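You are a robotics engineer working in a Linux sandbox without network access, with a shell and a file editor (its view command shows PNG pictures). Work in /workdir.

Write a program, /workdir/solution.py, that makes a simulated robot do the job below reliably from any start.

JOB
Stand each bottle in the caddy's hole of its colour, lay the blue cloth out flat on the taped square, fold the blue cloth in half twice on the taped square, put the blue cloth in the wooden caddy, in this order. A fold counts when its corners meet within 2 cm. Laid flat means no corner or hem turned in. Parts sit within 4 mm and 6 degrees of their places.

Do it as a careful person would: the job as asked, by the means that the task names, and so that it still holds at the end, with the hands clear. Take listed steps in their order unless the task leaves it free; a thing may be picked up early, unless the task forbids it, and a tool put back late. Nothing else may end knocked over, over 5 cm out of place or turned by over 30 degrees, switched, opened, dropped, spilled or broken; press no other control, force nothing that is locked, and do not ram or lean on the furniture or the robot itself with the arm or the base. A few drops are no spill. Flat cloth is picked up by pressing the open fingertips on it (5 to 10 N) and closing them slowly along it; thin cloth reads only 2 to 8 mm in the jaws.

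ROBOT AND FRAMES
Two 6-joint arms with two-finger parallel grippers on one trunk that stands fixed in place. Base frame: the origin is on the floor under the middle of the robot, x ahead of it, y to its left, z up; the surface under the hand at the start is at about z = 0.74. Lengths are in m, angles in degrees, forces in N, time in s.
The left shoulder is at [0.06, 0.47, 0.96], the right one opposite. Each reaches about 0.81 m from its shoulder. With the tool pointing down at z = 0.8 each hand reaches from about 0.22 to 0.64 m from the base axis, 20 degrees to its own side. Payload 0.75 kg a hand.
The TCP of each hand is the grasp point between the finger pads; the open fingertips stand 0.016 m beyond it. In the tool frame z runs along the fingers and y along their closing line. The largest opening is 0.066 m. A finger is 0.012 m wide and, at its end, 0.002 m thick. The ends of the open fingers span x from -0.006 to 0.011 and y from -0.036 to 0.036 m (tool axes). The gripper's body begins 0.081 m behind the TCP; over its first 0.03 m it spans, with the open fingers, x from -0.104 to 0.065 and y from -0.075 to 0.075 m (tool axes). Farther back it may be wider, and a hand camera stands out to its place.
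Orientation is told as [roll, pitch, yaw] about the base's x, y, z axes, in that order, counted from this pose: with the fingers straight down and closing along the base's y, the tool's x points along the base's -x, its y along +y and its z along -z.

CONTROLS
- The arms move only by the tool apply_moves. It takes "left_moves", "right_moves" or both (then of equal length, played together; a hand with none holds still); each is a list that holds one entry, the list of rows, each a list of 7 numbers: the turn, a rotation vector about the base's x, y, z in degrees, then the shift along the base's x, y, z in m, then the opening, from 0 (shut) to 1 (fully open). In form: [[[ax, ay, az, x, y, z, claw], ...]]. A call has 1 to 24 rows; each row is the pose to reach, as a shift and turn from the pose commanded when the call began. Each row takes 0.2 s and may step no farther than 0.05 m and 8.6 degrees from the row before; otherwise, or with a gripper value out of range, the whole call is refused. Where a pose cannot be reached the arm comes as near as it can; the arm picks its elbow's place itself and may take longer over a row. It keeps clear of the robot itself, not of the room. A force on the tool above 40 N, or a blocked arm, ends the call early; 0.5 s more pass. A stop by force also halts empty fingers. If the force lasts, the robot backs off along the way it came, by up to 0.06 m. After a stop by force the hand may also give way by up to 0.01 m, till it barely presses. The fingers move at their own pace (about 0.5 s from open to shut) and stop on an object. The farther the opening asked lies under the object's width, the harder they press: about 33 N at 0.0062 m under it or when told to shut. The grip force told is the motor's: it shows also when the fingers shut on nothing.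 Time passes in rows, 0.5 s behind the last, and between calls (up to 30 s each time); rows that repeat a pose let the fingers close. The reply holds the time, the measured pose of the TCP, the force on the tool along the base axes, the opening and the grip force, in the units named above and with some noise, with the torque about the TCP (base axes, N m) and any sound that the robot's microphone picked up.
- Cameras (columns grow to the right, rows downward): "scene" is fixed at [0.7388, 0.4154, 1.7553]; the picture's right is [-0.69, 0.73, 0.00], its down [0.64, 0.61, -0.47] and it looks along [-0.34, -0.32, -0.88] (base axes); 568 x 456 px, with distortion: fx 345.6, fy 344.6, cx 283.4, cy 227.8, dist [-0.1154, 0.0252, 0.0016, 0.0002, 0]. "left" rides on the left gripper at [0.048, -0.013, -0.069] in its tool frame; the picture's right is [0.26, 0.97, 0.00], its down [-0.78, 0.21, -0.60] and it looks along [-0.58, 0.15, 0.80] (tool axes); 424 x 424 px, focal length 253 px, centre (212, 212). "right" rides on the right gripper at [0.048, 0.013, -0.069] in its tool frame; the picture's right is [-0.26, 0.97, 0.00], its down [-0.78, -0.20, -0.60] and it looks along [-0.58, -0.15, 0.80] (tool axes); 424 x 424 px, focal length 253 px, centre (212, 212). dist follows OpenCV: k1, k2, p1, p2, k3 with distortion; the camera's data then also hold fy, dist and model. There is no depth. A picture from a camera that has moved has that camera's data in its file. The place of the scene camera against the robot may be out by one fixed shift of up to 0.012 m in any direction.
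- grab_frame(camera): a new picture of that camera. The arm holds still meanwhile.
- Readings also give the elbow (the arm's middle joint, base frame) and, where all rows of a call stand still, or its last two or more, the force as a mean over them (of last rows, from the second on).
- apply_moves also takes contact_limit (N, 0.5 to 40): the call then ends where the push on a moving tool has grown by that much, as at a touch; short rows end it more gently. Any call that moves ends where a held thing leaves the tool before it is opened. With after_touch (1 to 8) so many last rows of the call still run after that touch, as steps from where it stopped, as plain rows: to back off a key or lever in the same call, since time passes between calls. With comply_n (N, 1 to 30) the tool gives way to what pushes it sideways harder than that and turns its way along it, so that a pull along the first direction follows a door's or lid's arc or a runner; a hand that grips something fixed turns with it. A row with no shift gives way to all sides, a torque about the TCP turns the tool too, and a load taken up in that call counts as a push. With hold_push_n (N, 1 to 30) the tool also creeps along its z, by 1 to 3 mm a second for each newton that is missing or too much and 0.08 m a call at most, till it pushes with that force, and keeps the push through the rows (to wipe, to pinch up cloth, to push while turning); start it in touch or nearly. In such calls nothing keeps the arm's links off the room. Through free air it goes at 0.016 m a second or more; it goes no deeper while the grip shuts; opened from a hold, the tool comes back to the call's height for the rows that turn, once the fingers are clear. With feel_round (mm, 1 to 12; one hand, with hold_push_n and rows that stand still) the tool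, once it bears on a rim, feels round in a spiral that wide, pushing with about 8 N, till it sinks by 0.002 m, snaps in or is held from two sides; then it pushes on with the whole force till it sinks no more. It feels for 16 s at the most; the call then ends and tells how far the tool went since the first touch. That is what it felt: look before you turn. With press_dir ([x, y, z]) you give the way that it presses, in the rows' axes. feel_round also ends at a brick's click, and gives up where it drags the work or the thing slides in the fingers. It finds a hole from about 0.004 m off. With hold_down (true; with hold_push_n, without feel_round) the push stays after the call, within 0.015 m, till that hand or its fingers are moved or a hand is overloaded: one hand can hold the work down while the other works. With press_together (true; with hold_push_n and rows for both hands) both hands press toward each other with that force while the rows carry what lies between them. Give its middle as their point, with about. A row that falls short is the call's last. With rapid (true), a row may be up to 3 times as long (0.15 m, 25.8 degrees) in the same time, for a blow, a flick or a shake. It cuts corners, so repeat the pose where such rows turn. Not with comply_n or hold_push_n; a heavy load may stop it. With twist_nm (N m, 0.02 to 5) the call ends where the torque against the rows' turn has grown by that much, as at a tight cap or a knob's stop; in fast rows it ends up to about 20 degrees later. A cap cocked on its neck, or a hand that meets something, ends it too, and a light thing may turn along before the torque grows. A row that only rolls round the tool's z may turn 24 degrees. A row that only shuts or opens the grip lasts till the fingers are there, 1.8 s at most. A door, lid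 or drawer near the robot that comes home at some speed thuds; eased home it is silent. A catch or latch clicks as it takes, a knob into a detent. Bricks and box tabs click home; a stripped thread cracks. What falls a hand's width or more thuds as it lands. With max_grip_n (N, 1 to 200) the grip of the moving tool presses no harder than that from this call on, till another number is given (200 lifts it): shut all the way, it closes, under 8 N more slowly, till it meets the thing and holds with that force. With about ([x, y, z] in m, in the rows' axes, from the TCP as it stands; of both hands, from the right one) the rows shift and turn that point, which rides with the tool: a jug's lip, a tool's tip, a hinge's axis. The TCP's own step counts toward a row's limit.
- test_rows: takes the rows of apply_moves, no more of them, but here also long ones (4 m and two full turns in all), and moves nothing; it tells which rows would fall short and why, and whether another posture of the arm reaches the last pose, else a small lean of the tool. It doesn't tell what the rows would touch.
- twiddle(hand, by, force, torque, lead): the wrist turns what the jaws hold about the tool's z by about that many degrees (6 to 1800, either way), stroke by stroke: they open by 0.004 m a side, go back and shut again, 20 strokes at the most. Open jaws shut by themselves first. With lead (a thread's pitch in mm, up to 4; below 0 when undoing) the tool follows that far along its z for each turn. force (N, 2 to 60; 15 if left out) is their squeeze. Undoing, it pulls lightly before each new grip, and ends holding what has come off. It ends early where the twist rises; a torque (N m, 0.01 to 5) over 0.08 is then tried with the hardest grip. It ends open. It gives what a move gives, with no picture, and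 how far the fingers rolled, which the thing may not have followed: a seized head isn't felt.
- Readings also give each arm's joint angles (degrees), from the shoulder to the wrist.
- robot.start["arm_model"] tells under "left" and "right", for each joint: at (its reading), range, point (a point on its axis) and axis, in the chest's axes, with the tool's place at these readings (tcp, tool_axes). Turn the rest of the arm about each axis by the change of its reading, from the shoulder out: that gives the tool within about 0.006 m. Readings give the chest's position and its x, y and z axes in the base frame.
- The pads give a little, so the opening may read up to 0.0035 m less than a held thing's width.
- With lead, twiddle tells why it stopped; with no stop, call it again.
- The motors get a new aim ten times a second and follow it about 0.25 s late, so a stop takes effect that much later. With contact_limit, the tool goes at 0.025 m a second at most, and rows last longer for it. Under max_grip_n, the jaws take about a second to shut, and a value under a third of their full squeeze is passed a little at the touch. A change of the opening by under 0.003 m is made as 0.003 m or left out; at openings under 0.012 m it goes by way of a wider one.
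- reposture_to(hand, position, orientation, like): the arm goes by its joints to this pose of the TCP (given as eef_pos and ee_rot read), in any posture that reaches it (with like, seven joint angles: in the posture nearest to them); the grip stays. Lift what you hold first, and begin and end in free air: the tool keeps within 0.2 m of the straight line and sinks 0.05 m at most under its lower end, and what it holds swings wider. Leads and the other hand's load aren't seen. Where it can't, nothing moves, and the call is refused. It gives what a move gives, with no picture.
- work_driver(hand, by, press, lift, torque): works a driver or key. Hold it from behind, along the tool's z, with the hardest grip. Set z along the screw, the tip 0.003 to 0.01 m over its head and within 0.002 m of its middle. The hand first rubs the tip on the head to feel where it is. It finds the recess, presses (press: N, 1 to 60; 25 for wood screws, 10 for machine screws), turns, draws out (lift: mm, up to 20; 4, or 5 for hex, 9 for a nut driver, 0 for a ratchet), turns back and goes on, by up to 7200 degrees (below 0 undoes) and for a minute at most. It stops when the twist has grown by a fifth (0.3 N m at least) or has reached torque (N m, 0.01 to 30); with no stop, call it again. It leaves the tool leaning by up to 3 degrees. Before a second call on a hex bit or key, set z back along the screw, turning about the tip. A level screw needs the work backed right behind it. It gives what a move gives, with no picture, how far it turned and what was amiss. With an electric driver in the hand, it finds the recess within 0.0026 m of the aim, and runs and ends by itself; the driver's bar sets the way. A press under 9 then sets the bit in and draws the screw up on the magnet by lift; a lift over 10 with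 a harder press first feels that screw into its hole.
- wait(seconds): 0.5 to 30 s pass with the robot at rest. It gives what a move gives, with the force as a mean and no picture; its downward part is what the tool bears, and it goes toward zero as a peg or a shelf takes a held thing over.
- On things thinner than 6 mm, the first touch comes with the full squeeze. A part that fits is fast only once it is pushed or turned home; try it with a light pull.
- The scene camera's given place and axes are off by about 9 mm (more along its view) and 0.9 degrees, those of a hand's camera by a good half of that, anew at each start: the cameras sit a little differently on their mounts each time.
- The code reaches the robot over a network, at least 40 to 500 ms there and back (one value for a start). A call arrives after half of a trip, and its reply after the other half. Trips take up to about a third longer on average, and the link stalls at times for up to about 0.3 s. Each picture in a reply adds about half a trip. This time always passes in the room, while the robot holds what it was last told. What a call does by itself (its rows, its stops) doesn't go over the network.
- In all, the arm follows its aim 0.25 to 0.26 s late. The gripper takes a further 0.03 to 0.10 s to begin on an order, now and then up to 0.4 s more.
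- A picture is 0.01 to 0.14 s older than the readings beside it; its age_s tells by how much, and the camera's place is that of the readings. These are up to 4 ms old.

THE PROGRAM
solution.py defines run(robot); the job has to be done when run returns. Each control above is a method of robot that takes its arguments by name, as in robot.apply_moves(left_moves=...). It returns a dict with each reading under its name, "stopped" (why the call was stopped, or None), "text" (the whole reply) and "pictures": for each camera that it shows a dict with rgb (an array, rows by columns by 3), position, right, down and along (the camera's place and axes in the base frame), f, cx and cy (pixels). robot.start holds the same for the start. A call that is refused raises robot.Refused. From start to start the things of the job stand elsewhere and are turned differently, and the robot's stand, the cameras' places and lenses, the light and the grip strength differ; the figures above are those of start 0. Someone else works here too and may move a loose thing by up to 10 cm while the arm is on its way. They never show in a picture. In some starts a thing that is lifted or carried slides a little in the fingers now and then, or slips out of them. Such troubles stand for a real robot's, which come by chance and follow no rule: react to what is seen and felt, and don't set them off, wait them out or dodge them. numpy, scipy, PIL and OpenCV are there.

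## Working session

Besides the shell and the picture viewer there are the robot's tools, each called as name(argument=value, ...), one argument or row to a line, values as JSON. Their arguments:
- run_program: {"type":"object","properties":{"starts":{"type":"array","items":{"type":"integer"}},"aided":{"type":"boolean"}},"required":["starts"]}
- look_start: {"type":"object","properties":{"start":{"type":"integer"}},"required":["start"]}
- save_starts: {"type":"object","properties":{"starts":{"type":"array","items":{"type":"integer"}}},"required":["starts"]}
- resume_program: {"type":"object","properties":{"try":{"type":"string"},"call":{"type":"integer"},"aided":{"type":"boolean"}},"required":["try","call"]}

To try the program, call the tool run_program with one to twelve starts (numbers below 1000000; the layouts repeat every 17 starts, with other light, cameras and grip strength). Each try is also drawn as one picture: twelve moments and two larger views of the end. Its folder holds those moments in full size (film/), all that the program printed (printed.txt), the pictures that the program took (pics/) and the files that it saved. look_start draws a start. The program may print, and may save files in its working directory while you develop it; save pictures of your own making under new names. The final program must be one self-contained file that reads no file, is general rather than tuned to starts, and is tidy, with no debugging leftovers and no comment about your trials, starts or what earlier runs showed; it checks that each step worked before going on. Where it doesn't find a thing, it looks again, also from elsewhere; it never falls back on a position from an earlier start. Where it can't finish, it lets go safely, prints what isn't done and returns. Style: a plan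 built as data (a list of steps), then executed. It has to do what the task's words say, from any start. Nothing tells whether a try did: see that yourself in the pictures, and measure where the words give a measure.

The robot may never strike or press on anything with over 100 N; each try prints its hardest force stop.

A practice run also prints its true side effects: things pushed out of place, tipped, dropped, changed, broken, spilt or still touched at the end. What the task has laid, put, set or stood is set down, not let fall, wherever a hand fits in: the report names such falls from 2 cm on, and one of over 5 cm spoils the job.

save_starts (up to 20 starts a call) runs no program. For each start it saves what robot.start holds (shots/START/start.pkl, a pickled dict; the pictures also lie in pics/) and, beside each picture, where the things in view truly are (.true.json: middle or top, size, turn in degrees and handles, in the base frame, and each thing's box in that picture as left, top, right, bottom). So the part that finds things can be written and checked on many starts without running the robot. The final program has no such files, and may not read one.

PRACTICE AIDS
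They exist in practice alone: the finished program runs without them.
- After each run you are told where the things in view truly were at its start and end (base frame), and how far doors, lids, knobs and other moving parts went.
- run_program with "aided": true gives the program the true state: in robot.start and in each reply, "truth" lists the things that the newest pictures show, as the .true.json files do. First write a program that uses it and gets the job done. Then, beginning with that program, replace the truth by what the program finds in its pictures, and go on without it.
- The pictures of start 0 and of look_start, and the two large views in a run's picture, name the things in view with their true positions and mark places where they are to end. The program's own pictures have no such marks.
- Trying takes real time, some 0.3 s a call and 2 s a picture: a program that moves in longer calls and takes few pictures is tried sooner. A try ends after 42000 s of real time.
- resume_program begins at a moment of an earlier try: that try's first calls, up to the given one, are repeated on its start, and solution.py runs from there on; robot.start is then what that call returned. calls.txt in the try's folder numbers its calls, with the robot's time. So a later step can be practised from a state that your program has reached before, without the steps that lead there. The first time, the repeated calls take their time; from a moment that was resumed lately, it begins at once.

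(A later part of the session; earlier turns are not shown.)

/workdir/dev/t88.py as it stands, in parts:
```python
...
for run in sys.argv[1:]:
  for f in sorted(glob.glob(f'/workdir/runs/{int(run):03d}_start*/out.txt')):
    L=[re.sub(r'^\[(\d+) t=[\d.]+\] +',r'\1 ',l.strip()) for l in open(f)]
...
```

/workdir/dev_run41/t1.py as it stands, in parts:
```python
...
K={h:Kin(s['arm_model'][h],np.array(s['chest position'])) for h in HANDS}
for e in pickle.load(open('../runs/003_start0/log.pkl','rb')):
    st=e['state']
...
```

View /workdir/tmp/sheet.png

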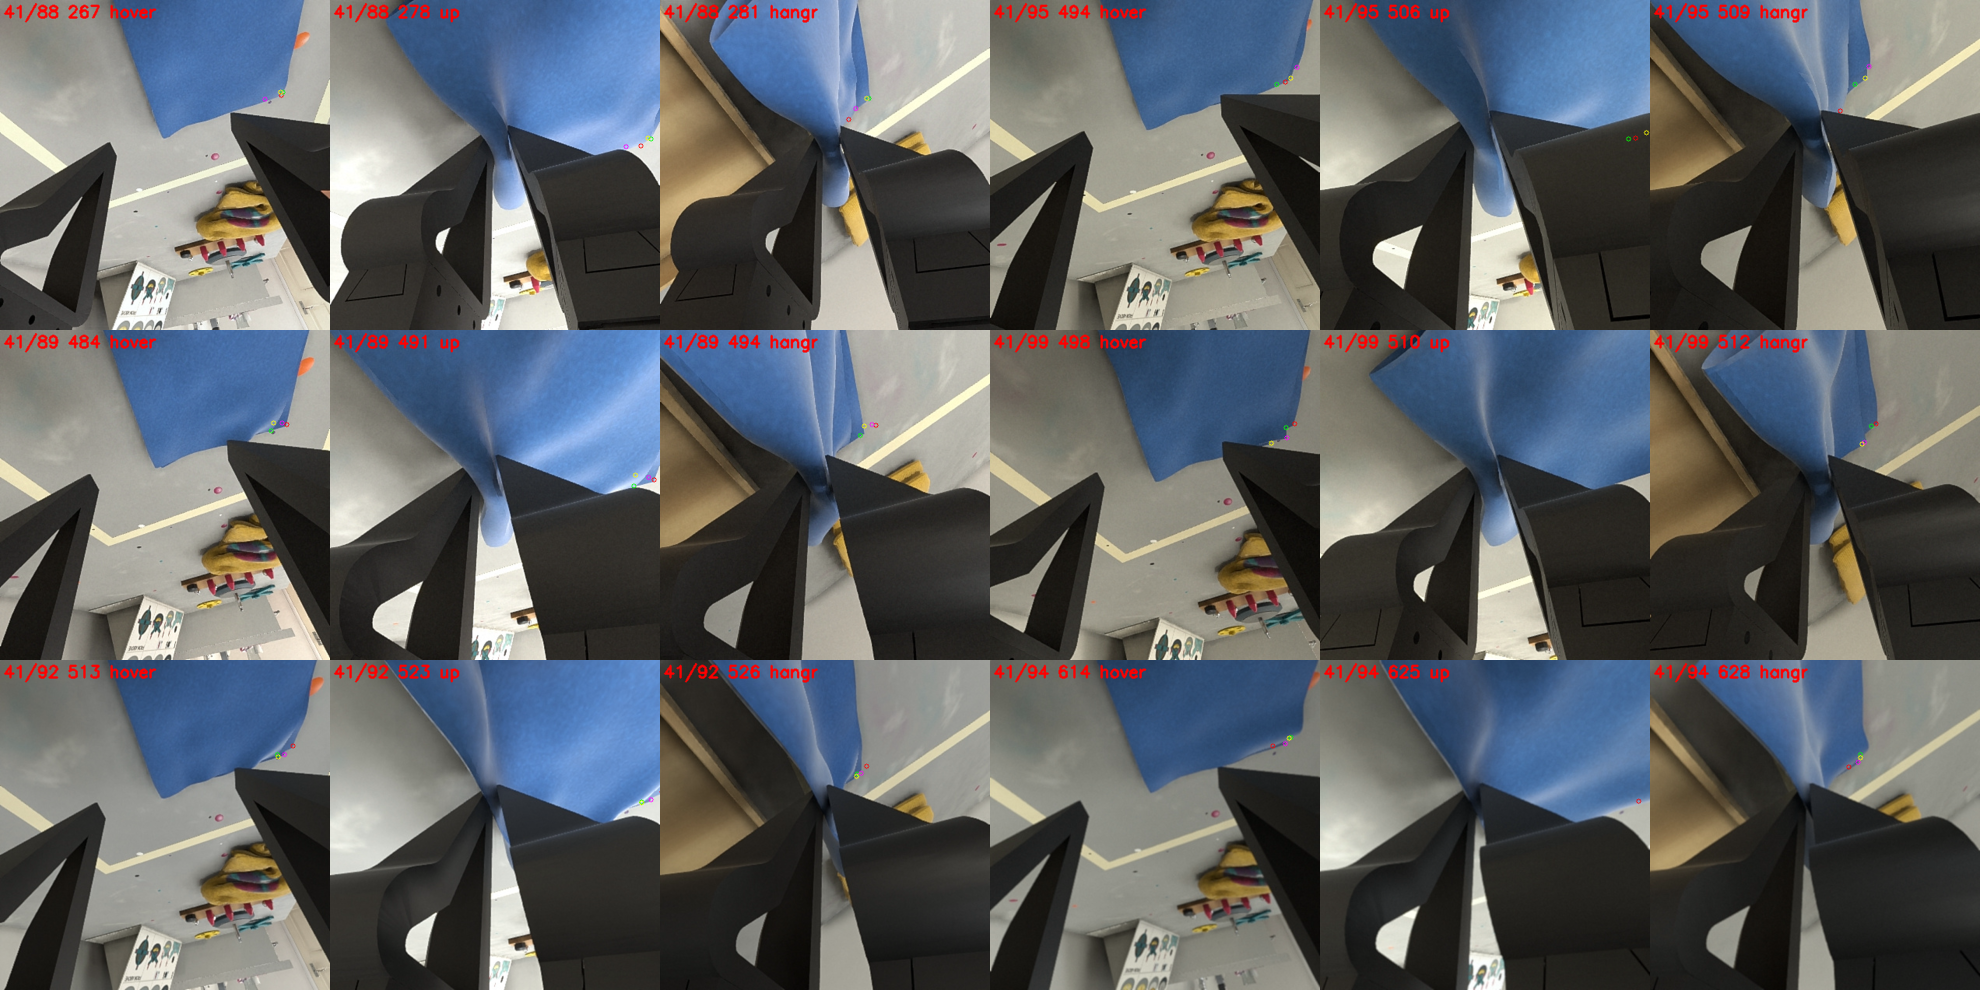

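```bash
cd /workdir/dev; for f in ../runs/034_start*/out.txt ../runs/028_start*/out.txt ../runs/033_start*/out.txt; do awk -v f=$f '/SURVEY/{sv=$0} /DONE fold the cloth in half$/{print f, sv; exit}' $f; done | sed 's/..\/runs\///; s/\/out.txt//; s/, /,/g' | sort -t= -k2 -n | head -12 | cut -c1-200; cat rq.py; ls ../tmp/queue
```

```text
034_start66 [115 t=189.1] SURVEY open 0.53 [[-162,-128,1],[-62,128,1],[-60,123,19],[-162,-128,4]] area 0.49 [[129,277],-22,[8,8,4,5]]
034_start71 [154 t=298.3] SURVEY open 0.52 [[-66,117,1],[-69,115,1],[-166,-118,3],[-166,-117,1]] area 0.49 [[138,257],-23,[5,4,4,8]]
033_start57 [211 t=323.5] SURVEY open 0.47 [[-67,116,1],[-68,117,7],[-162,-121,3],[-162,-122,1]] area 0.44 [[129,256],-22,[8,9,7,5]]
033_start55 [221 t=374.6] SURVEY open 0.52 [[-66,128,3],[-161,-131,3],[-160,-129,1],[-65,126,1]] area 0.49 [[128,276],-21,[7,7,4,4]]
028_start42 [205 t=374.9] SURVEY open 0.52 [[-164,-127,7],[-61,127,12],[-59,125,9],[-166,-126,1]] area 0.49 [[129,276],-22,[7,6,3,9]]
034_start70 [235 t=381.4] SURVEY open 0.52 [[-157,-135,1],[-65,123,1],[-63,124,2],[-155,-130,3]] area 0.49 [[128,276],-20,[8,5,3,5]]
033_start60 [240 t=386.8] SURVEY open 0.52 [[-165,-115,1],[-166,-111,3],[-61,121,2],[-63,120,1]] area 0.49 [[139,257],-24,[7,5,4,5]]
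028_start40 [255 t=392.4] SURVEY open 0.53 [[-67,127,8],[-159,-133,3],[-163,-132,1],[-69,126,1]] area 0.49 [[128,277],-20,[8,7,4,5]]
033_start52 [240 t=392.9] SURVEY open 0.52 [[-158,-126,1],[-155,-112,12],[-69,116,2],[-71,112,1]] area 0.49 [[137,260],-22,[11,12,4,6]]
034_start74 [247 t=397.5] SURVEY open 0.53 [[-160,-128,1],[-62,126,5],[-40,130,9],[-153,-116,3]] area 0.49 [[127,281],-21,[7,4,9,13]]
033_start63 [248 t=398.8] SURVEY open 0.52 [[-68,103,1],[-74,84,3],[-140,-151,4],[-150,-129,12]] area 0.49 [[137,264],-20,[18,14,5,7]]
034_start64 [233 t=399.9] SURVEY open 0.52 [[-65,129,3],[-160,-130,15],[-161,-131,5],[-66,127,1]] area 0.49 [[129,276],-20,[7,4,5,5]]
@harness
def run(robot):
    import glob
    for f in sorted(glob.glob(f"/workdir/tmp/queue/s{START}_*.py")):
        try:
            os.rename(f, "job.py")
        except OSError:
            continue
        break
    code = open("job.py").read()
    say("JOB", time.strftime("%H:%M:%S"), code.strip().replace("\n", " ; "))
    exec(code, globals(), dict(robot=robot))
```

```bash
cd /workdir/dev; ls; wc -l m*.py devlog.py e17.py build.py; cat build.py; cat q.sh
```

```text
build.py
cam.py
devlog.py
dl.py
e1.py
e10.py
e11.py
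e12.py
e13.py
e14.py
e15.py
e16.py
e17.py
e2.py
e5.py
e6.py
e7.py
e8.py
e9.py
ed.py
kin.py
lib0.py
m1_core.py
m2_see_bottles.py
m3_see_cloth.py
m4_bottles.py
m5_cloth.py
m6_plan.py
mock.py
o.sh
old
q.sh
r1.py
r10.py
r11.py
r1a.py
r2.py
r3.py
r4.py
r5.py
r6.py
r7.py
rq.py
sheet.py
t1.py
t10.py
t11.py
t12.py
t13.py
t14.py
t15.py
t16.py
t17.py
t18.py
t19.py
t2.py
t20.py
t21.py
t22.py
t23.py
t24.py
t25.py
t26.py
t27.py
t28.py
t29.py
t3.py
t30.py
t31.py
t32.py
t33.py
t34.py
t35.py
t36.py
t4.py
t40.py
t41.py
t42.py
t43.py
t44.py
t45.py
t5.py
t50.py
t51.py
t52.py
t53.py
t54.py
t55.py
t56.py
t57.py
t58.py
t59.py
t6.py
t60.py
t61.py
t62.py
t63.py
t64.py
t65.py
t66.py
t67.py
t68.py
t7.py
t70.py
t71.py
t72.py
t73.py
t74.py
t75.py
t76.py
t77.py
t78.py
t79.py
t8.py
t80.py
t81.py
t82.py
t83.py
t84.py
t85.py
t86.py
t87.py
t88.py
t89.py
t9.py
t90.py
x0.py
   720 m1_core.py
   329 m2_see_bottles.py
   138 m3_see_cloth.py
   273 m4_bottles.py
   642 m5_cloth.py
    67 m6_plan.py
    80 mock.py
   137 devlog.py
    23 e17.py
     8 build.py
  2417 total
import sys,glob,os,shutil
os.chdir('/workdir/dev')
parts=sorted(glob.glob('m[0-9]_*.py'))
if sys.argv[1:] and sys.argv[1]!='final': parts+=['devlog.py']+sys.argv[1:]
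src='\n\n'.join(open(p).read().rstrip('\n')+'\n' for p in parts)
if sys.argv[1:]==['final']: src=''.join(l for l in src.splitlines(True) if not l.rstrip().endswith('#dev'))
compile(src,'solution.py','exec')
open('../solution.py','w').write(src); print(parts,len(src.split('\n')),'lines')
#!/bin/bash
# q.sh START FOLDER CALL 'code' : queue a job
f=/workdir/tmp/queue/s$1_$(date +%s%N).py
printf 'rig, bottles, cloth = resumed(robot, "%s", %s)\n%s\n' "$2" "$3" "$4" > $f
```

```bash
cd /workdir/dev; cat m5_cloth.py
```

```text
# ---------------------------------------------------------------- handling the cloth

HOVER, HANG = 0.09, 0.37
PRESS, FIRM_PRESS, CLOTH_GRIP = 7.0, 15.0, 16.0
LEANS = (0, 8, 16, 24, 32, -8, -16)
# A pinch leaves a crease, and a creased corner curls: so the cloth is taken this far from its corners.
OFF_CORNER, HEM_BITE, TIP_BITE = 0.035, 0.028, 0.03
# A ridge is pinched up that far from the cloth's edge and that wide; the later ones are tried after a miss.
RIDGES = ((0.02, 0.039), (0.028, 0.046), (0.02, 0.054))
DOUBLE_RIDGES = ((0.009, 0.052), (0.007, 0.046), (0.009, 0.06))
# How thick a pinch of both layers of the halved cloth reads, and how high it is lifted to arch the hems.
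BOTH_LAYERS, TENT = (0.0029, 0.007), 0.055
# The first fold is laid down turned by so much, so that both arms reach the second.
FOLD_HEADING = -22.0
# How far the robot's platform stands out from its middle, and how high over the table.
PLATFORM = (0.178, 0.095)
# Where the left hand goes to look for the cloth, and the right hand likewise: place and heading.
SEARCH = (((-0.05, 0.3), 0), ((-0.05, 0.12), -30), ((-0.08, 0.5), 40))


class Miss(Trouble):
    """A pinch has not caught the cloth as it should."""


def overlooking(hand):
    return to([-0.08, SIDE[hand] * 0.21, TABLE + 0.35], tool(-SIDE[hand] * 90, 10), 1.0)


def tilted(R, way, degrees):
    """The axes R with the wrist swung toward the heading way."""
    return exp_rot(np.radians(degrees) * np.r_[along(way + 90), 0]) @ R


class Pinch:
    """Where and how a hand presses its open fingertips down, inset from a place on the cloth's edge."""

    def __init__(self, arm, edge, outward, inset, opening, yaw, lean, layers):
        self.arm, self.hand, self.edge, self.outward, self.inset = arm, arm.name, edge, outward, inset
        self.opening, self.yaw, self.lean, self.layers = opening, yaw, lean, layers
        self.R, self.vertex, self.berth = tool(yaw, lean), None, 0.0
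        # How hard it presses, how far the hand follows the outer finger, and how thick the catch may read.
        self.force, self.sweep, self.catch = PRESS, 0.0, (0.0, JAW)

    @property
    def place(self):
        return self.edge - self.inset * self.outward

    @cached_property
    def shape(self):
        return hand_shape(at(self.place), self.R, self.opening)

    @property
    def awkwardness(self):
        return abs(self.lean) / 20 + max(0.0, abs(wrap(self.yaw - self.arm.facing(self.place))) - 100) / 40


class EdgePinch(Pinch):
    """One fingertip on the table beside the cloth's edge, the other bite inside it. sense: which finger is outside."""

    def __init__(self, arm, edge, outward, bite, sense, lean, layers=1, vertex=None, margin=0.02):
        opening = min(JAW, bite + margin)
        super().__init__(arm, edge, outward, bite - opening / 2, opening, heading(outward) - 90 * sense, lean, layers)
        self.R, self.bite, self.vertex = tilted(self.R, heading(outward), 1 + layers), bite, vertex


class RidgePinch(Pinch):
    """Both fingertips on the cloth, on either side of a line that is to become a fold."""

    def __init__(self, arm, edge, outward, ridge, yaw, lean, layers=1):
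        super().__init__(arm, edge, outward, *ridge, yaw, lean, layers)
        self.berth = 0.02
        if layers > 1:
            self.catch = BOTH_LAYERS


def easiest(pinches):
    if not pinches:
        raise Trouble("the cloth is out of reach")
    return min(pinches, key=lambda pinch: pinch.awkwardness)


class Carry:
    """The hands that hold the cloth, moved as one. way: the heading across the held edge or ridge."""

    def __init__(self, arms, way, stretch=0.0):
        self.middle, self.way = np.mean([arm.aim[0][:2] for arm in arms], 0), way
        self.holds = {}
        for arm in arms:
            offset = np.r_[arm.aim[0][:2] - self.middle, 0]
            self.holds[arm.name] = offset + stretch / 2 * unit(offset), arm.aim[1]

    def leg(self, middle, height, way, tilt=0.0, step=0.025):
        turn = exp_rot(np.radians(way - self.way) * UP)
        return leg(step, **{hand: to(at(middle, height) + turn @ offset, tilted(turn @ R, way, tilt))
                            for hand, (offset, R) in self.holds.items()})

    def hoist(self, height, goal, way, tilt=0.0):
        """The legs that lift the cloth till it hangs free, and swing it round to a place."""
        shares = np.linspace(0, 1, 5)
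        return [self.leg(self.middle, 0.5 * height, self.way),
                *(self.leg(self.middle + s * (goal - self.middle), height, self.way + s * (way - self.way), s * tilt) for s in shares),
                leg(rows=2, **{hand: to() for hand in self.holds})]


class Cloth:
    """Both hands' work on the cloth."""

    def __init__(self, rig, bottles):
        self.rig, self.bottles, self.arms = rig, bottles, rig.arms
        self.chance = np.random.default_rng(0)
        self.chance = np.random.default_rng(START)  #dev
        self.seen, self.seen_at, self.flat_sides = None, None, CLOTH
        # The corners that were seen not to lie flat, and those that were bent back since the cloth was laid out.
        self.unruly, self.bent = None, []
        # In a row: pinches that caught nothing, spreads, and spreads that came out nearly flat.
        self.misses, self.spreads, self.near_misses = 0, 0, 0

    @property
    def leniency(self):
        """How much more than at first a result may be off, once the work has gone on for long."""
        return 0.006 * max(0.0, self.rig.time / 1000 - 1.8)

    # Looking.

    def outline(self):
        """The cloth on and around the square, seen anew if a hand has moved since."""
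        if self.seen_at != self.rig.moves:
            self.move(leg(**{hand: overlooking(hand) for hand in HANDS}), leg(rows=2, left=to(), right=to()))
            self.seen, self.seen_at, self.unruly = Outline([self.rig.look(hand) for hand in HANDS]), self.rig.moves, None
            report_cloth(self.seen)  #dev
        return self.seen

    def unruly_corners(self):
        """The corners of the spread cloth that stand up or are turned in, as a look from low across it shows them."""
        outline = self.outline()
        if self.unruly is None:
            self.move(leg(**{h: to(at(outline.centre + [0, SIDE[h] * 0.06], 0.1), tool(-SIDE[h] * 90, 55)) for h in HANDS}),
                      leg(rows=2, left=to(), right=to()))
            views = [self.rig.look(hand) for hand in HANDS]
            flaws = [outline.flaw(corner, views[corner // 2]) for corner in range(4)]
            self.unruly = [corner for corner in range(4) if flaws[corner] > 0.01 + 0.002 * self.bent.count(corner) + self.leniency]
            if self.unruly:
                self.move(leg(**{hand: overlooking(hand) for hand in HANDS}))
            self.seen_at = self.rig.moves
            SPY.log[-1]["tag"], SPY.log[-2]["tag"] = "lowr", "lowl"; report_corners(outline, views, flaws)  #dev
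        return self.unruly

    def find(self):
        """The cloth wherever it lies."""
        heap = Outline([self.rig.look("scene")], (0.05, 0.0), 0.65)
        for place, yaw in SEARCH:
            if heap.area > HEAP_AREA:
                break
            self.move(leg(**{h: to(at(np.array(place) * [1, SIDE[h]], 0.35), tool(SIDE[h] * yaw), 1.0) for h in HANDS}),
                      leg(left=to(), right=to()))
            heap = max((Outline([self.rig.look(h)], (0.05, 0.0), 0.65) for h in HANDS), key=lambda found: found.area)
        if heap.area < HEAP_AREA:
            raise Trouble("the blue cloth is not to be seen")
        return heap

    def aim_anew(self, pinch):
        """Corrects a pinch by a look from close above."""
        near = Outline([self.rig.look(pinch.hand)], pinch.place, 0.16)
        SPY.log[-1]["tag"] = "hover"  #dev
        if pinch.vertex is not None:
            shifts = [v.place - pinch.vertex.place for v in near.vertices if v.outward @ pinch.vertex.outward > 0.8]
            shift = min(shifts, key=np.linalg.norm, default=np.ones(2))
            if np.linalg.norm(shift) < 0.018:
                pinch.edge = pinch.edge + shift
                say("   vertex shift", pinch.hand, np.round(shift * 1000, 1))  #dev
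                return
        steps = np.arange(0.025, -0.025, -0.001)
        inside = [step for step in steps if near.found and near.depth(pinch.edge + step * pinch.outward) > 0]
        say("   edge shift", pinch.hand, np.round(inside[:1], 3))  #dev
        if not inside or inside[0] == steps[0]:
            raise Trouble("the cloth's edge is not where it was")
        pinch.edge = pinch.edge + inside[0] * pinch.outward

    # Pinching.

    def feasible(self, pinches):
        """Those of the pinches that the arm can make clear of the robot's platform, the caddy and its bottles."""
        return [pinch for pinch in pinches if pinch.place[0] > TABLE_EDGE + 0.02 and self.is_clear(pinch.shape)
                and all(pinch.arm.reaches(at(pinch.place, height), pinch.R) for height in (0, 0.04))]

    def edge_pinches(self, hand, edge, outward, bite, sense, **more):
        return self.feasible(EdgePinch(self.arms[hand], edge, outward, bite, sense, lean, **more) for lean in LEANS)

    def is_clear(self, shape):
        caddy, low = self.bottles.caddy, shape[shape[:, 2] < TABLE + RIM + 0.008, :2]
        if shape[shape[:, 2] < TABLE + PLATFORM[1], 0].min() < self.rig.calibration.stand()[0][0] + PLATFORM[0]:
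            return False
        return self.bottles.clearance(shape) > 0.012 and (caddy.in_tray(low, -0.008).all() or not caddy.covers(low, 0.008).any())

    def holds(self, hand):
        return self.arms[hand].claw < 0.01 and self.arms[hand].opening > 0.0004

    def check_holds(self, hands):
        if not all(self.holds(hand) for hand in hands):
            raise Trouble("the cloth is not in the fingers")

    def approach(self, *pinches):
        """Goes over the places to pinch and looks at them again."""
        self.move(leg(**{p.hand: to(at(p.place + p.berth * p.outward, HOVER), p.R, 1.0) for p in pinches}),
                  leg(**{p.hand: to() for p in pinches}))
        for pinch in pinches:
            self.aim_anew(pinch)

    def move(self, *legs, free=True, **options):
        """Plays the legs with cloth in the fingers, and goes on where the robot takes its settling for a loss."""
        paths = self.rig.route(legs)
        for _ in range(4):
            try:
                return self.rig.follow(paths, free, **options)
            except Stopped as stop:
                if "left the tool" not in str(stop):
                    raise
            gaps = sum(cdist([self.arms[hand].aim[0]], [waypoint[0] for waypoint in path])[0] for hand, path in paths.items())
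            paths = {hand: path[-1 - gaps[::-1].argmin():] for hand, path in paths.items()}
        raise Trouble("the cloth keeps slipping")

    def take(self, *pinches):
        """Presses the open fingertips down, shuts them slowly and lifts a little."""
        hands = [pinch.hand for pinch in pinches]

        def goals(height=0.0, shut=0.0, push=None):
            floors = {p: p.layers * LAYER / 2 + CADDY_FLOOR * self.bottles.caddy.in_tray(p.place) for p in pinches}
            return {p.hand: to(at(p.place - p.sweep * shut * p.opening / 2 * p.outward, floors[p] + height), p.R,
                               (1 - shut) * p.opening / JAW, push[p.hand] if push else 0.0) for p in pinches}

        self.misses += 1
        self.move(leg(0.03, **goals(0.02)), leg(0.01, **goals(0.007)))
        self.rig.settle(hands, 0.0015)
        self.move(leg(**goals()), free=False)
        push = self.rig.press({p.hand: p.force for p in pinches})
        start = {p.hand: (p.arm.pose()[0], p.arm.force[2]) for p in pinches}  #dev
        narrow = 1 - 0.013 / pinches[0].opening
        self.move(leg(rows=5, **goals(0.0, narrow, push)), free=False, max_grip_n=200)
        light = {p.hand: push[p.hand] * PRESS / p.force for p in pinches}
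        for share in (1.0, 0.5, 0.0):
            shut = goals(0.0, 1.0, {hand: share * light[hand] for hand in hands})
            self.move(leg(**shut), leg(rows=2, **shut), free=False, max_grip_n=CLOTH_GRIP)
            if all(p.arm.opening < 0.003 + p.layers * LAYER for p in pinches):
                break
            say("   reshut", [p.arm.opening for p in pinches])  #dev
        for p in pinches:  #dev
            say("   shut", p.hand, "lean", p.lean, "op", round(p.arm.opening * 1000, 1), "grip", p.arm.grip, "off", np.round((start[p.hand][0] - at(p.place)) * 1000, 1), "slid", np.round((p.arm.pose()[0] - start[p.hand][0])[:2] * 1000, 1), "F", start[p.hand][1], p.arm.force[2])  #dev
        if not all(self.holds(p.hand) and p.catch[0] < p.arm.opening < p.catch[1] for p in pinches):
            self.move(leg(rows=2, **goals(0.0, narrow)), leg(rows=3, **goals(0.0, narrow, light)), leg(rows=5, **goals(push=light)),
                      leg(**goals(push=light)), leg(0.015, **goals(0.03)), free=False)
            raise Miss("the fingers have not caught the cloth")
        self.move(leg(0.012, rows=2, **{h: to(at(self.arms[h].pose()[0], 0.026), claw=0.0) for h in hands}))
        for pinch in pinches:  #dev
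            TUNE["pics"] and (self.rig.look(pinch.hand, "up"), report_hold(pinch))  #dev
        self.check_holds(hands)
        self.misses = 0

    def let_go(self, hands):
        """Opens the fingers a little and draws them off the cloth, the way they point."""
        def drawn(back, rise, more):
            return {h: to(self.arms[h].aim[0] - back * self.arms[h].pose()[1][:, 2] + rise * UP,
                          claw=(self.arms[h].opening + more) / JAW) for h in hands}

        say("   set", cloth_mm(), spread_of(), "tilt", [np.round(np.degrees(np.arcsin(self.arms[h].pose()[1][:2, 2]))).tolist() for h in hands])  #dev
        self.move(leg(rows=2, **drawn(0, 0.002, 0.012)), leg(**{h: to() for h in hands}), leg(0.012, **drawn(0.035, 0.002, 0.012)),
                  leg(0.03, **drawn(0.05, 0.06, 0.028)), free=False)

    def heap_on_square(self, hand):
        """Carries the cloth that hangs from one hand to the square, and draws it out there."""
        mirror = [1, SIDE[hand]]
        self.move(leg(0.03, **{hand: to(at(self.arms[hand].aim[0], 0.3))}), leg(**{OTHER[hand]: resting(OTHER[hand])}),
                  leg(**{hand: to(at(np.array([-0.1, -0.05]) * mirror, 0.27), tool(-45 * SIDE[hand]))}),
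                  leg(0.035, **{hand: to(at(np.array([0.03, 0.05]) * mirror, 0.05))}),
                  leg(0.03, **{hand: to(at(np.array([0.07, 0.08]) * mirror, 0.02))}))
        self.let_go([hand])

    def set_free(self):
        """Lays down what the hands still hold, and lifts them off."""
        holding = [hand for hand in HANDS if self.holds(hand)]
        places = {hand: self.arms[hand].aim[0] for hand in HANDS}
        empty = {h: to(at(places[h], max(0.14, places[h][2] - TABLE)), claw=1.0) for h in HANDS if h not in holding}
        if empty:
            self.move(leg(rows=2, **{h: to(claw=max(self.arms[h].claw, 0.5)) for h in empty}), leg(0.03, **empty))
< truncated lines 284-414 >
...BLE_EDGE - 0.025, 0.0])

        def pair(middle, height, share=1.0):
            goals = {}
            for h in HANDS:
                p = at(middle + SIDE[h] * width / 2 * along(90 + (1 - share) * turn), height)
                spin = arms[h].yaw_of(at(goal), axes[h]) - arms[h].yaw_of(*arms[h].aim)
                goals[h] = to(p, between((*arms[h].aim, 0, 0), (p, axes[h], 0, 0), [share], spin)[0][1])
            return goals

        self.move(leg(0.03, **pair((left + right) / 2, 0.14, 0.0)), leg(**pair((left + right) / 4 + 0.3 * goal, 0.24, 0.5)),
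                  leg(**pair(0.6 * goal, 0.3)), leg(**pair(goal, 0.29)))
        while width < widest:
            self.check_holds(HANDS)
            width += 0.012
            self.move(leg(rows=2, **pair(goal, 0.29)), free=False)
            reached = dist(*(arms[h].pose()[0] for h in HANDS))
            say("   stretch", round(width, 3), round(reached, 3), [arms[h].force.tolist() for h in HANDS], [arms[h].opening for h in HANDS])  #dev
            if reached < width - 0.009:
                return Carry(arms.values(), 0, reached - 0.001 - width)
        return Carry(arms.values(), 0)

    def hem_pinches(self, left, right, outward):
        """The best two pinches for the hem between two corners, with how little they are liked; or None."""
        options = []
        for hand, corner, other in (("left", left, right), ("right", right, left)):
            inward = unit(other.place - corner.place)
            sense = 1 if wrap(heading(outward) - heading(inward)) > 0 else -1
            options.append(self.edge_pinches(hand, corner.place + OFF_CORNER * inward, outward, HEM_BITE, sense))
        pairs = [(sum(abs(pinch.lean - 16) / 30 for pinch in pair), pair) for pair in product(*options)
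                 if cdist(pair[0].shape, pair[1].shape).min() > 0.045]
        return min(pairs, key=lambda option: option[0], default=None)

    def best_hem(self, outline):
        """The two pinches for the likeliest hem that the hands can take, or None."""
        options = []
        for doubt, first, second in sorted(outline.hems(), key=lambda hem: hem[0])[:6]:
            outward = along(heading(second.place - first.place) - 90)
            best = self.hem_pinches(*sorted((first, second), key=lambda vertex: -vertex.place[1]), outward)
            say("  hem", round(doubt, 1), np.round(first.place, 3), np.round(second.place, 3), best and (round(best[0], 1), [p.lean for p in best[1]]))  #dev
            if best:
                options.append((doubt + best[0] / 2 + (1 + self.spreads) * self.chance.random(), best[1]))
        return min(options, key=lambda option: option[0], default=(0, None))[1]

    def spread(self, pair):
        """Takes the cloth by the ends of one hem and lays it out."""
        pair[0].force = pair[1].force = self.chance.choice(TUNE["hem_forces"])  #dev
        say("SPREAD", round(OFF_CORNER * 1000), "bite", pair[0].bite, "sense", round(wrap(pair[0].yaw - heading(pair[0].outward)) / -90), "force", pair[0].force, [np.round(p.edge, 3) for p in pair])  #dev
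        self.approach(*pair)
        self.take(*pair)
        carry = self.hang_taut({p.hand: tool(-90 * SIDE[p.hand], max(p.lean, 8)) for p in pair}, 0.277 - 2 * OFF_CORNER)
        depth = np.clip(CLOTH.sum() - dist(*(arm.pose()[0] for arm in self.arms.values())) - 2 * OFF_CORNER, *CLOTH)
        end = depth - CLOTH.mean() / 2 - pair[0].bite - 0.005
        self.move(*self.draw_in(carry, 0.25, 0.0, 0.045, 25), carry.leg([end - 0.008, 0], 0.045, 0, 25, 0.02),
                  carry.leg([end, 0], 0.035, 0, 25, 0.012), free=False)
        self.let_go(HANDS)

    def uncurl(self, corner):
        """Strokes a corner out and bends it the other way, by drawing it up into a low ridge between the fingertips."""
        place, outward = self.outline().apex(corner)
        self.bent.append(corner)
        pinch = easiest(self.feasible(Pinch(arm, place, outward, 0.023, 0.034, heading(outward) - 90 * sense, lean, 1)
                                      for arm, sense, lean in product(self.arms.values(), (1, -1), LEANS)))
        hand, share = pinch.hand, 0.4 + 0.15 * self.bent.count(corner)
        middle = pinch.place + 0.0045 * np.sign(pinch.lean) * along(pinch.yaw)
        say("UNCURL", corner, hand, "lean", pinch.lean, "share", share)  #dev

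        def goal(inset, height, shut=0.0, push=0.0):
            return {hand: to(at(middle - inset * outward, height), pinch.R, (1 - shut) * pinch.opening / JAW, push)}

        self.move(leg(**{OTHER[hand]: resting(OTHER[hand])}), leg(**goal(0.034, 0.1)), leg(0.025, **goal(0.034, 0.009)))
        self.rig.settle([hand])
        self.move(leg(0.01, **goal(0.002, 0.005)), leg(**goal(0, 0.001)), free=False)
        push = self.rig.press({hand: 4.0})[hand]
        self.move(leg(rows=3, **goal(0, 0.001, share, push)), leg(rows=4, **goal(0, 0.001, share, push)),
                  leg(rows=3, **goal(0, 0.001, 0, push)), leg(**goal(0, 0.001, 0, push)),
                  leg(0.015, **goal(0, 0.03)), leg(**goal(0, 0.1)), free=False, max_grip_n=200)

    def is_laid_out(self):
        """Whether the whole cloth lies in one layer on the square, but for the tips of its corners."""
        outline, slack = self.outline(), 0.007 + 0.001 * min(self.near_misses, 3) + self.leniency / 3
        return outline.found and outline.is_spread(slack) and outline.gaps.max() < 0.022 and outline.is_on_square()

    def is_flat(self):
        flat = self.is_laid_out() and not self.unruly_corners()
        if flat:
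            self.flat_sides = self.outline().sides
        return flat

    def flatten(self):
        """Does the next thing toward a cloth that lies flat on the square."""
        outline = self.outline()
        if self.is_laid_out() and all(self.bent.count(corner) < 2 for corner in self.unruly_corners()):
            return self.uncurl(self.unruly_corners()[0])
        self.bent = []
        if outline.area < HEAP_AREA or np.abs(outline.centre).max() > SQUARE_HALF.min():
            return self.fetch()
        self.near_misses += outline.is_spread(0.015)
        hem = (self.spreads < 4 or outline.is_spread(0.015)) and outline.area > 0.42 * CLOTH.prod() and self.best_hem(outline)
        self.spreads = self.spreads + 1 if hem else 0
        if hem:
            return self.spread(hem)
        held = self.first_hold(outline)
        return self.open_up(held) if held else self.fetch()

    # Folding: the line of the fold is pinched up and lifted, so that the two halves hang together.

    def first_fold_place(self):
        """Where the middle of the halved cloth is to lie: on the square, and within the right arm's reach."""
        place, arm = np.array([-0.055, -0.022]), self.arms["right"]
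        beyond = arm.overreach(at(place + 0.044 * along(FOLD_HEADING)), tool(FOLD_HEADING, -8)) + 0.004
        return place - np.clip(beyond, 0.0, 0.03) * along(arm.facing(place))

    def fold_once(self):
        say("FOLD 1", "Q"); SPY.fold_at = SPY.n  #dev
        outline, ridge = self.outline(), RIDGES[self.misses % len(RIDGES)]
        near_right, far_right, far_left, near_left = outline.box
        left, right = (near_left + far_left) / 2, (near_right + far_right) / 2
        across = unit(left - right)
        pair = (RidgePinch(self.arms["left"], left, across, ridge, heading(-across), 16),
                RidgePinch(self.arms["right"], right, -across, ridge, heading(across), 16))
        self.approach(*pair)
        self.take(*pair)
        self.spreads, self.near_misses, self.bent = 0, 0, []
        carry, length = Carry(self.arms.values(), heading(across) - 90, 0.004), (outline.sides[0] - ridge[1]) / 2
        on = np.array([TABLE_EDGE + length, -0.025])
        end = self.first_fold_place() + (outline.sides[0] / 4 - ridge[1] / 2 + 0.004) * along(FOLD_HEADING)
        self.move(*carry.hoist(0.14, np.array([TABLE_EDGE - 0.033, on[1]]), 0, 25))
        self.move(*self.draw_in(carry, length, on[1], 0.02, 25),
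                  *(carry.leg(on + s * (end - on), 0.02, s * FOLD_HEADING, 25, 0.018) for s in (0.3, 0.6, 0.94)),
                  carry.leg(end, 0.008, FOLD_HEADING, 25, 0.008), free=False)
        self.let_go(HANDS)

    def is_folded(self, outline, parts, slack):
        """Whether the outline is that of the flat cloth divided into parts; layers that do not meet make it larger."""
        if not outline.found:
            return False
        slack += self.leniency
        slack += TUNE["loose"] * (parts[1] == 2)  #dev
        excess = np.sort(outline.sides) - np.sort(self.flat_sides / parts)
        say("   excess", parts, np.round(excess * 1000, 1), "fill", round(outline.area / outline.sides.prod(), 3), "gaps", np.round(outline.gaps * 1000))  #dev
        return excess.sum() < slack and np.abs(excess).max() < slack + 0.004 and outline.area > 0.85 * outline.sides.prod()

    def is_halved(self):
        outline = self.outline()
        return self.is_folded(outline, [2, 1], 0.009) and (np.abs(outline.centre) < SQUARE_HALF - 0.06).all()

    def fold_twice(self):
        """The right hand lifts the middle of the first fold; the two hems rise into one arch, which the left hand takes."""
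        outline, left, right = self.outline(), self.arms["left"], self.arms["right"]
        middles = (outline.box + np.roll(outline.box, 1, 0)) / 2
        ends = middles[::2] if dist(*middles[::2]) < dist(*middles[1::2]) else middles[1::2]
        hems, fold = sorted(ends, key=lambda end: end @ [1, -1])
        way, ridge = unit(fold - hems), DOUBLE_RIDGES[self.misses % len(DOUBLE_RIDGES)]
        trial = {k: self.chance.choice(TUNE[k]) for k in ("ridge", "low", "tent", "unlean")}  #dev
        ridge = DOUBLE_RIDGES[(self.misses + trial["ridge"]) % len(DOUBLE_RIDGES)]  #dev
        for lean in (-8, -4, 0, 4, 8):
            pinch = RidgePinch(right, fold, way, ridge, heading(way), lean, 2)
            if right.reaches(at(pinch.place), pinch.R):
                break
        say("FOLD 2", np.round(hems, 3), np.round(fold, 3), round(heading(way)), "lean", lean, "ridge", ridge, {k: float(v) for k, v in trial.items()})  #dev
        self.move(leg(left=to(at(hems - 0.04 * way, 0.12), tool(heading(way), 32), 1.0)))
        self.approach(pinch)
        self.take(pinch)
        arch = right.pose()[0][:2] - (dist(hems, fold) - 0.024 - pinch.inset) * way
        TENT = trial["tent"]  #dev
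        self.move(leg(0.015, right=to(at(right.aim[0], TENT)), left=to(at(arch - 0.015 * way, TENT + 0.03))),
                  leg(0.015, left=to(at(arch, trial["low"]))), leg(left=to()))
        self.rig.settle(["left"], 0.003, 0.004)
        TUNE["pics"] and self.rig.look("left", "open"); say("   open", cloth_mm(), np.round((left.pose()[0] - left.aim[0]) * 1000, 1), left.force)  #dev
        self.move(leg(rows=4, left=to(claw=0.3)), free=False, max_grip_n=200)
        self.move(leg(left=to(claw=0.0)), leg(rows=2, left=to()), free=False, max_grip_n=CLOTH_GRIP)
        TUNE["pics"] and self.rig.look("left", "shut"); say("   arch", round(left.opening * 1000, 1), left.grip, round(right.opening * 1000, 1), cloth_mm(), spread_of())  #dev
        level = right.aim[0] - dist(left.pose()[0], right.pose()[0]) * np.r_[way, 0]
        self.move(leg(0.015, left=to(level, tool(heading(way), trial["unlean"])), right=to(R=tool(heading(way), -12))))
        self.check_holds(HANDS)
        length, carry = outline.sides.max() / 2, Carry(self.arms.values(), heading(-way) - 90, 0.002)
        self.move(*carry.hoist(length + 0.03, np.array([TABLE_EDGE - 0.033, 0.0]), 0, 25))
        TUNE["pics"] and self.rig.look("left", "hang"); say("   hang", round(left.opening * 1000, 1), round(right.opening * 1000, 1), cloth_mm(), spread_of())  #dev
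        self.move(*self.draw_in(carry, length, 0.0, 0.022, 25), carry.leg([-0.006, 0], 0.022, 0, 25, 0.018),
                  carry.leg([0, 0], 0.011, 0, 25, 0.008), free=False)
        self.let_go(HANDS)

    def is_quartered(self):
        return self.is_folded(self.outline(), [2, 2], 0.007)

    # Putting it away.

    def stow(self):
        """Takes the folded cloth by its last fold and draws it over the caddy's rim into the tray."""
        say("STOW")  #dev
        near_right, far_right, far_left, near_left = self.outline().box
        edge, outward = (far_left + far_right) / 2, unit(far_right - near_right)
        TUNE["pics"] and close_up(self, near_left, "corner")  #dev
        self.move(leg(left=resting("left")))
        self.bottles.find_caddy_again()
        caddy = self.bottles.caddy
        pinch = easiest(self.edge_pinches("right", edge, outward, 0.034, -1, layers=4, margin=0.01))
        pinch = easiest(self.edge_pinches("right", edge, outward, self.chance.choice(TUNE["bite"]), -1, layers=4, margin=0.01)); say("   bite", pinch.bite)  #dev
        pinch.sweep = 1.0
        self.approach(pinch)
        self.take(pinch)
        length, way = dist(far_right, near_right) - pinch.bite, caddy.yaw - 90
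        carry = Carry([pinch.arm], heading(outward))

        def station(advance, height, tilt, step=0.016):
            return carry.leg(caddy.tray + advance * along(way), height, way, tilt, step)

        # The bend that takes the cloth, trailing on the table, to the front of the tray.
        ends = np.array([carry.middle, carry.middle + 0.07 * outward, caddy.tray - 0.33 * along(way), caddy.tray - 0.2 * along(way)])
        bend = [carry.leg(np.array([(1 - s) ** 3, 3 * s * (1 - s) ** 2, 3 * s * s * (1 - s), s ** 3]) @ ends, 0.028,
                          carry.way + (way - carry.way) * s ** 1.5, min(25, 80 * s), 0.016) for s in np.linspace(0.1, 1, 10)]
        self.move(*bend, station(-0.15, RIM + 0.033, 25))
        TUNE["pics"] and (self.rig.look("right", "hangr"), say("   hang", cloth_mm(), spread_of()))  #dev
        self.check_holds(["right"])
        self.move(station(-0.09, RIM + 0.033, 25), station(-0.03, 0.042, 25), station(length / 2 - 0.016, 0.03, 25),
                  station(length / 2 - 0.008, CADDY_FLOOR + 0.01, 25, 0.008), free=False)
        self.let_go(["right"])

    def is_stowed(self):
        """Whether the cloth lies in the tray, and is still folded as it was."""
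        if self.seen_at == self.rig.moves and self.outline().area > HEAP_AREA and self.outline().is_on_square():
            return False
        caddy = self.bottles.caddy
        views = [self.bottles.look_from(caddy.tray - 0.06 * along(yaw), 0.26, yaw) for yaw in (caddy.yaw - 90, caddy.yaw + 90)]
        outline = Outline(views, caddy.tray, 0.2, CADDY_FLOOR + LAYER)
        SPY.log[-1]["tag"], SPY.log[-2]["tag"] = "end", "end2"; say("END", cloth_mm(), spread_of(), outline.found and (np.round(outline.sides, 3), np.round(outline.gaps, 3)))  #dev
        TUNE["pics"] and outline.found and close_up(self, outline.box[2], "corner2")  #dev
        return self.is_folded(outline, [2, 2], 0.012) and caddy.in_tray(outline.points, 0.004).all()
```

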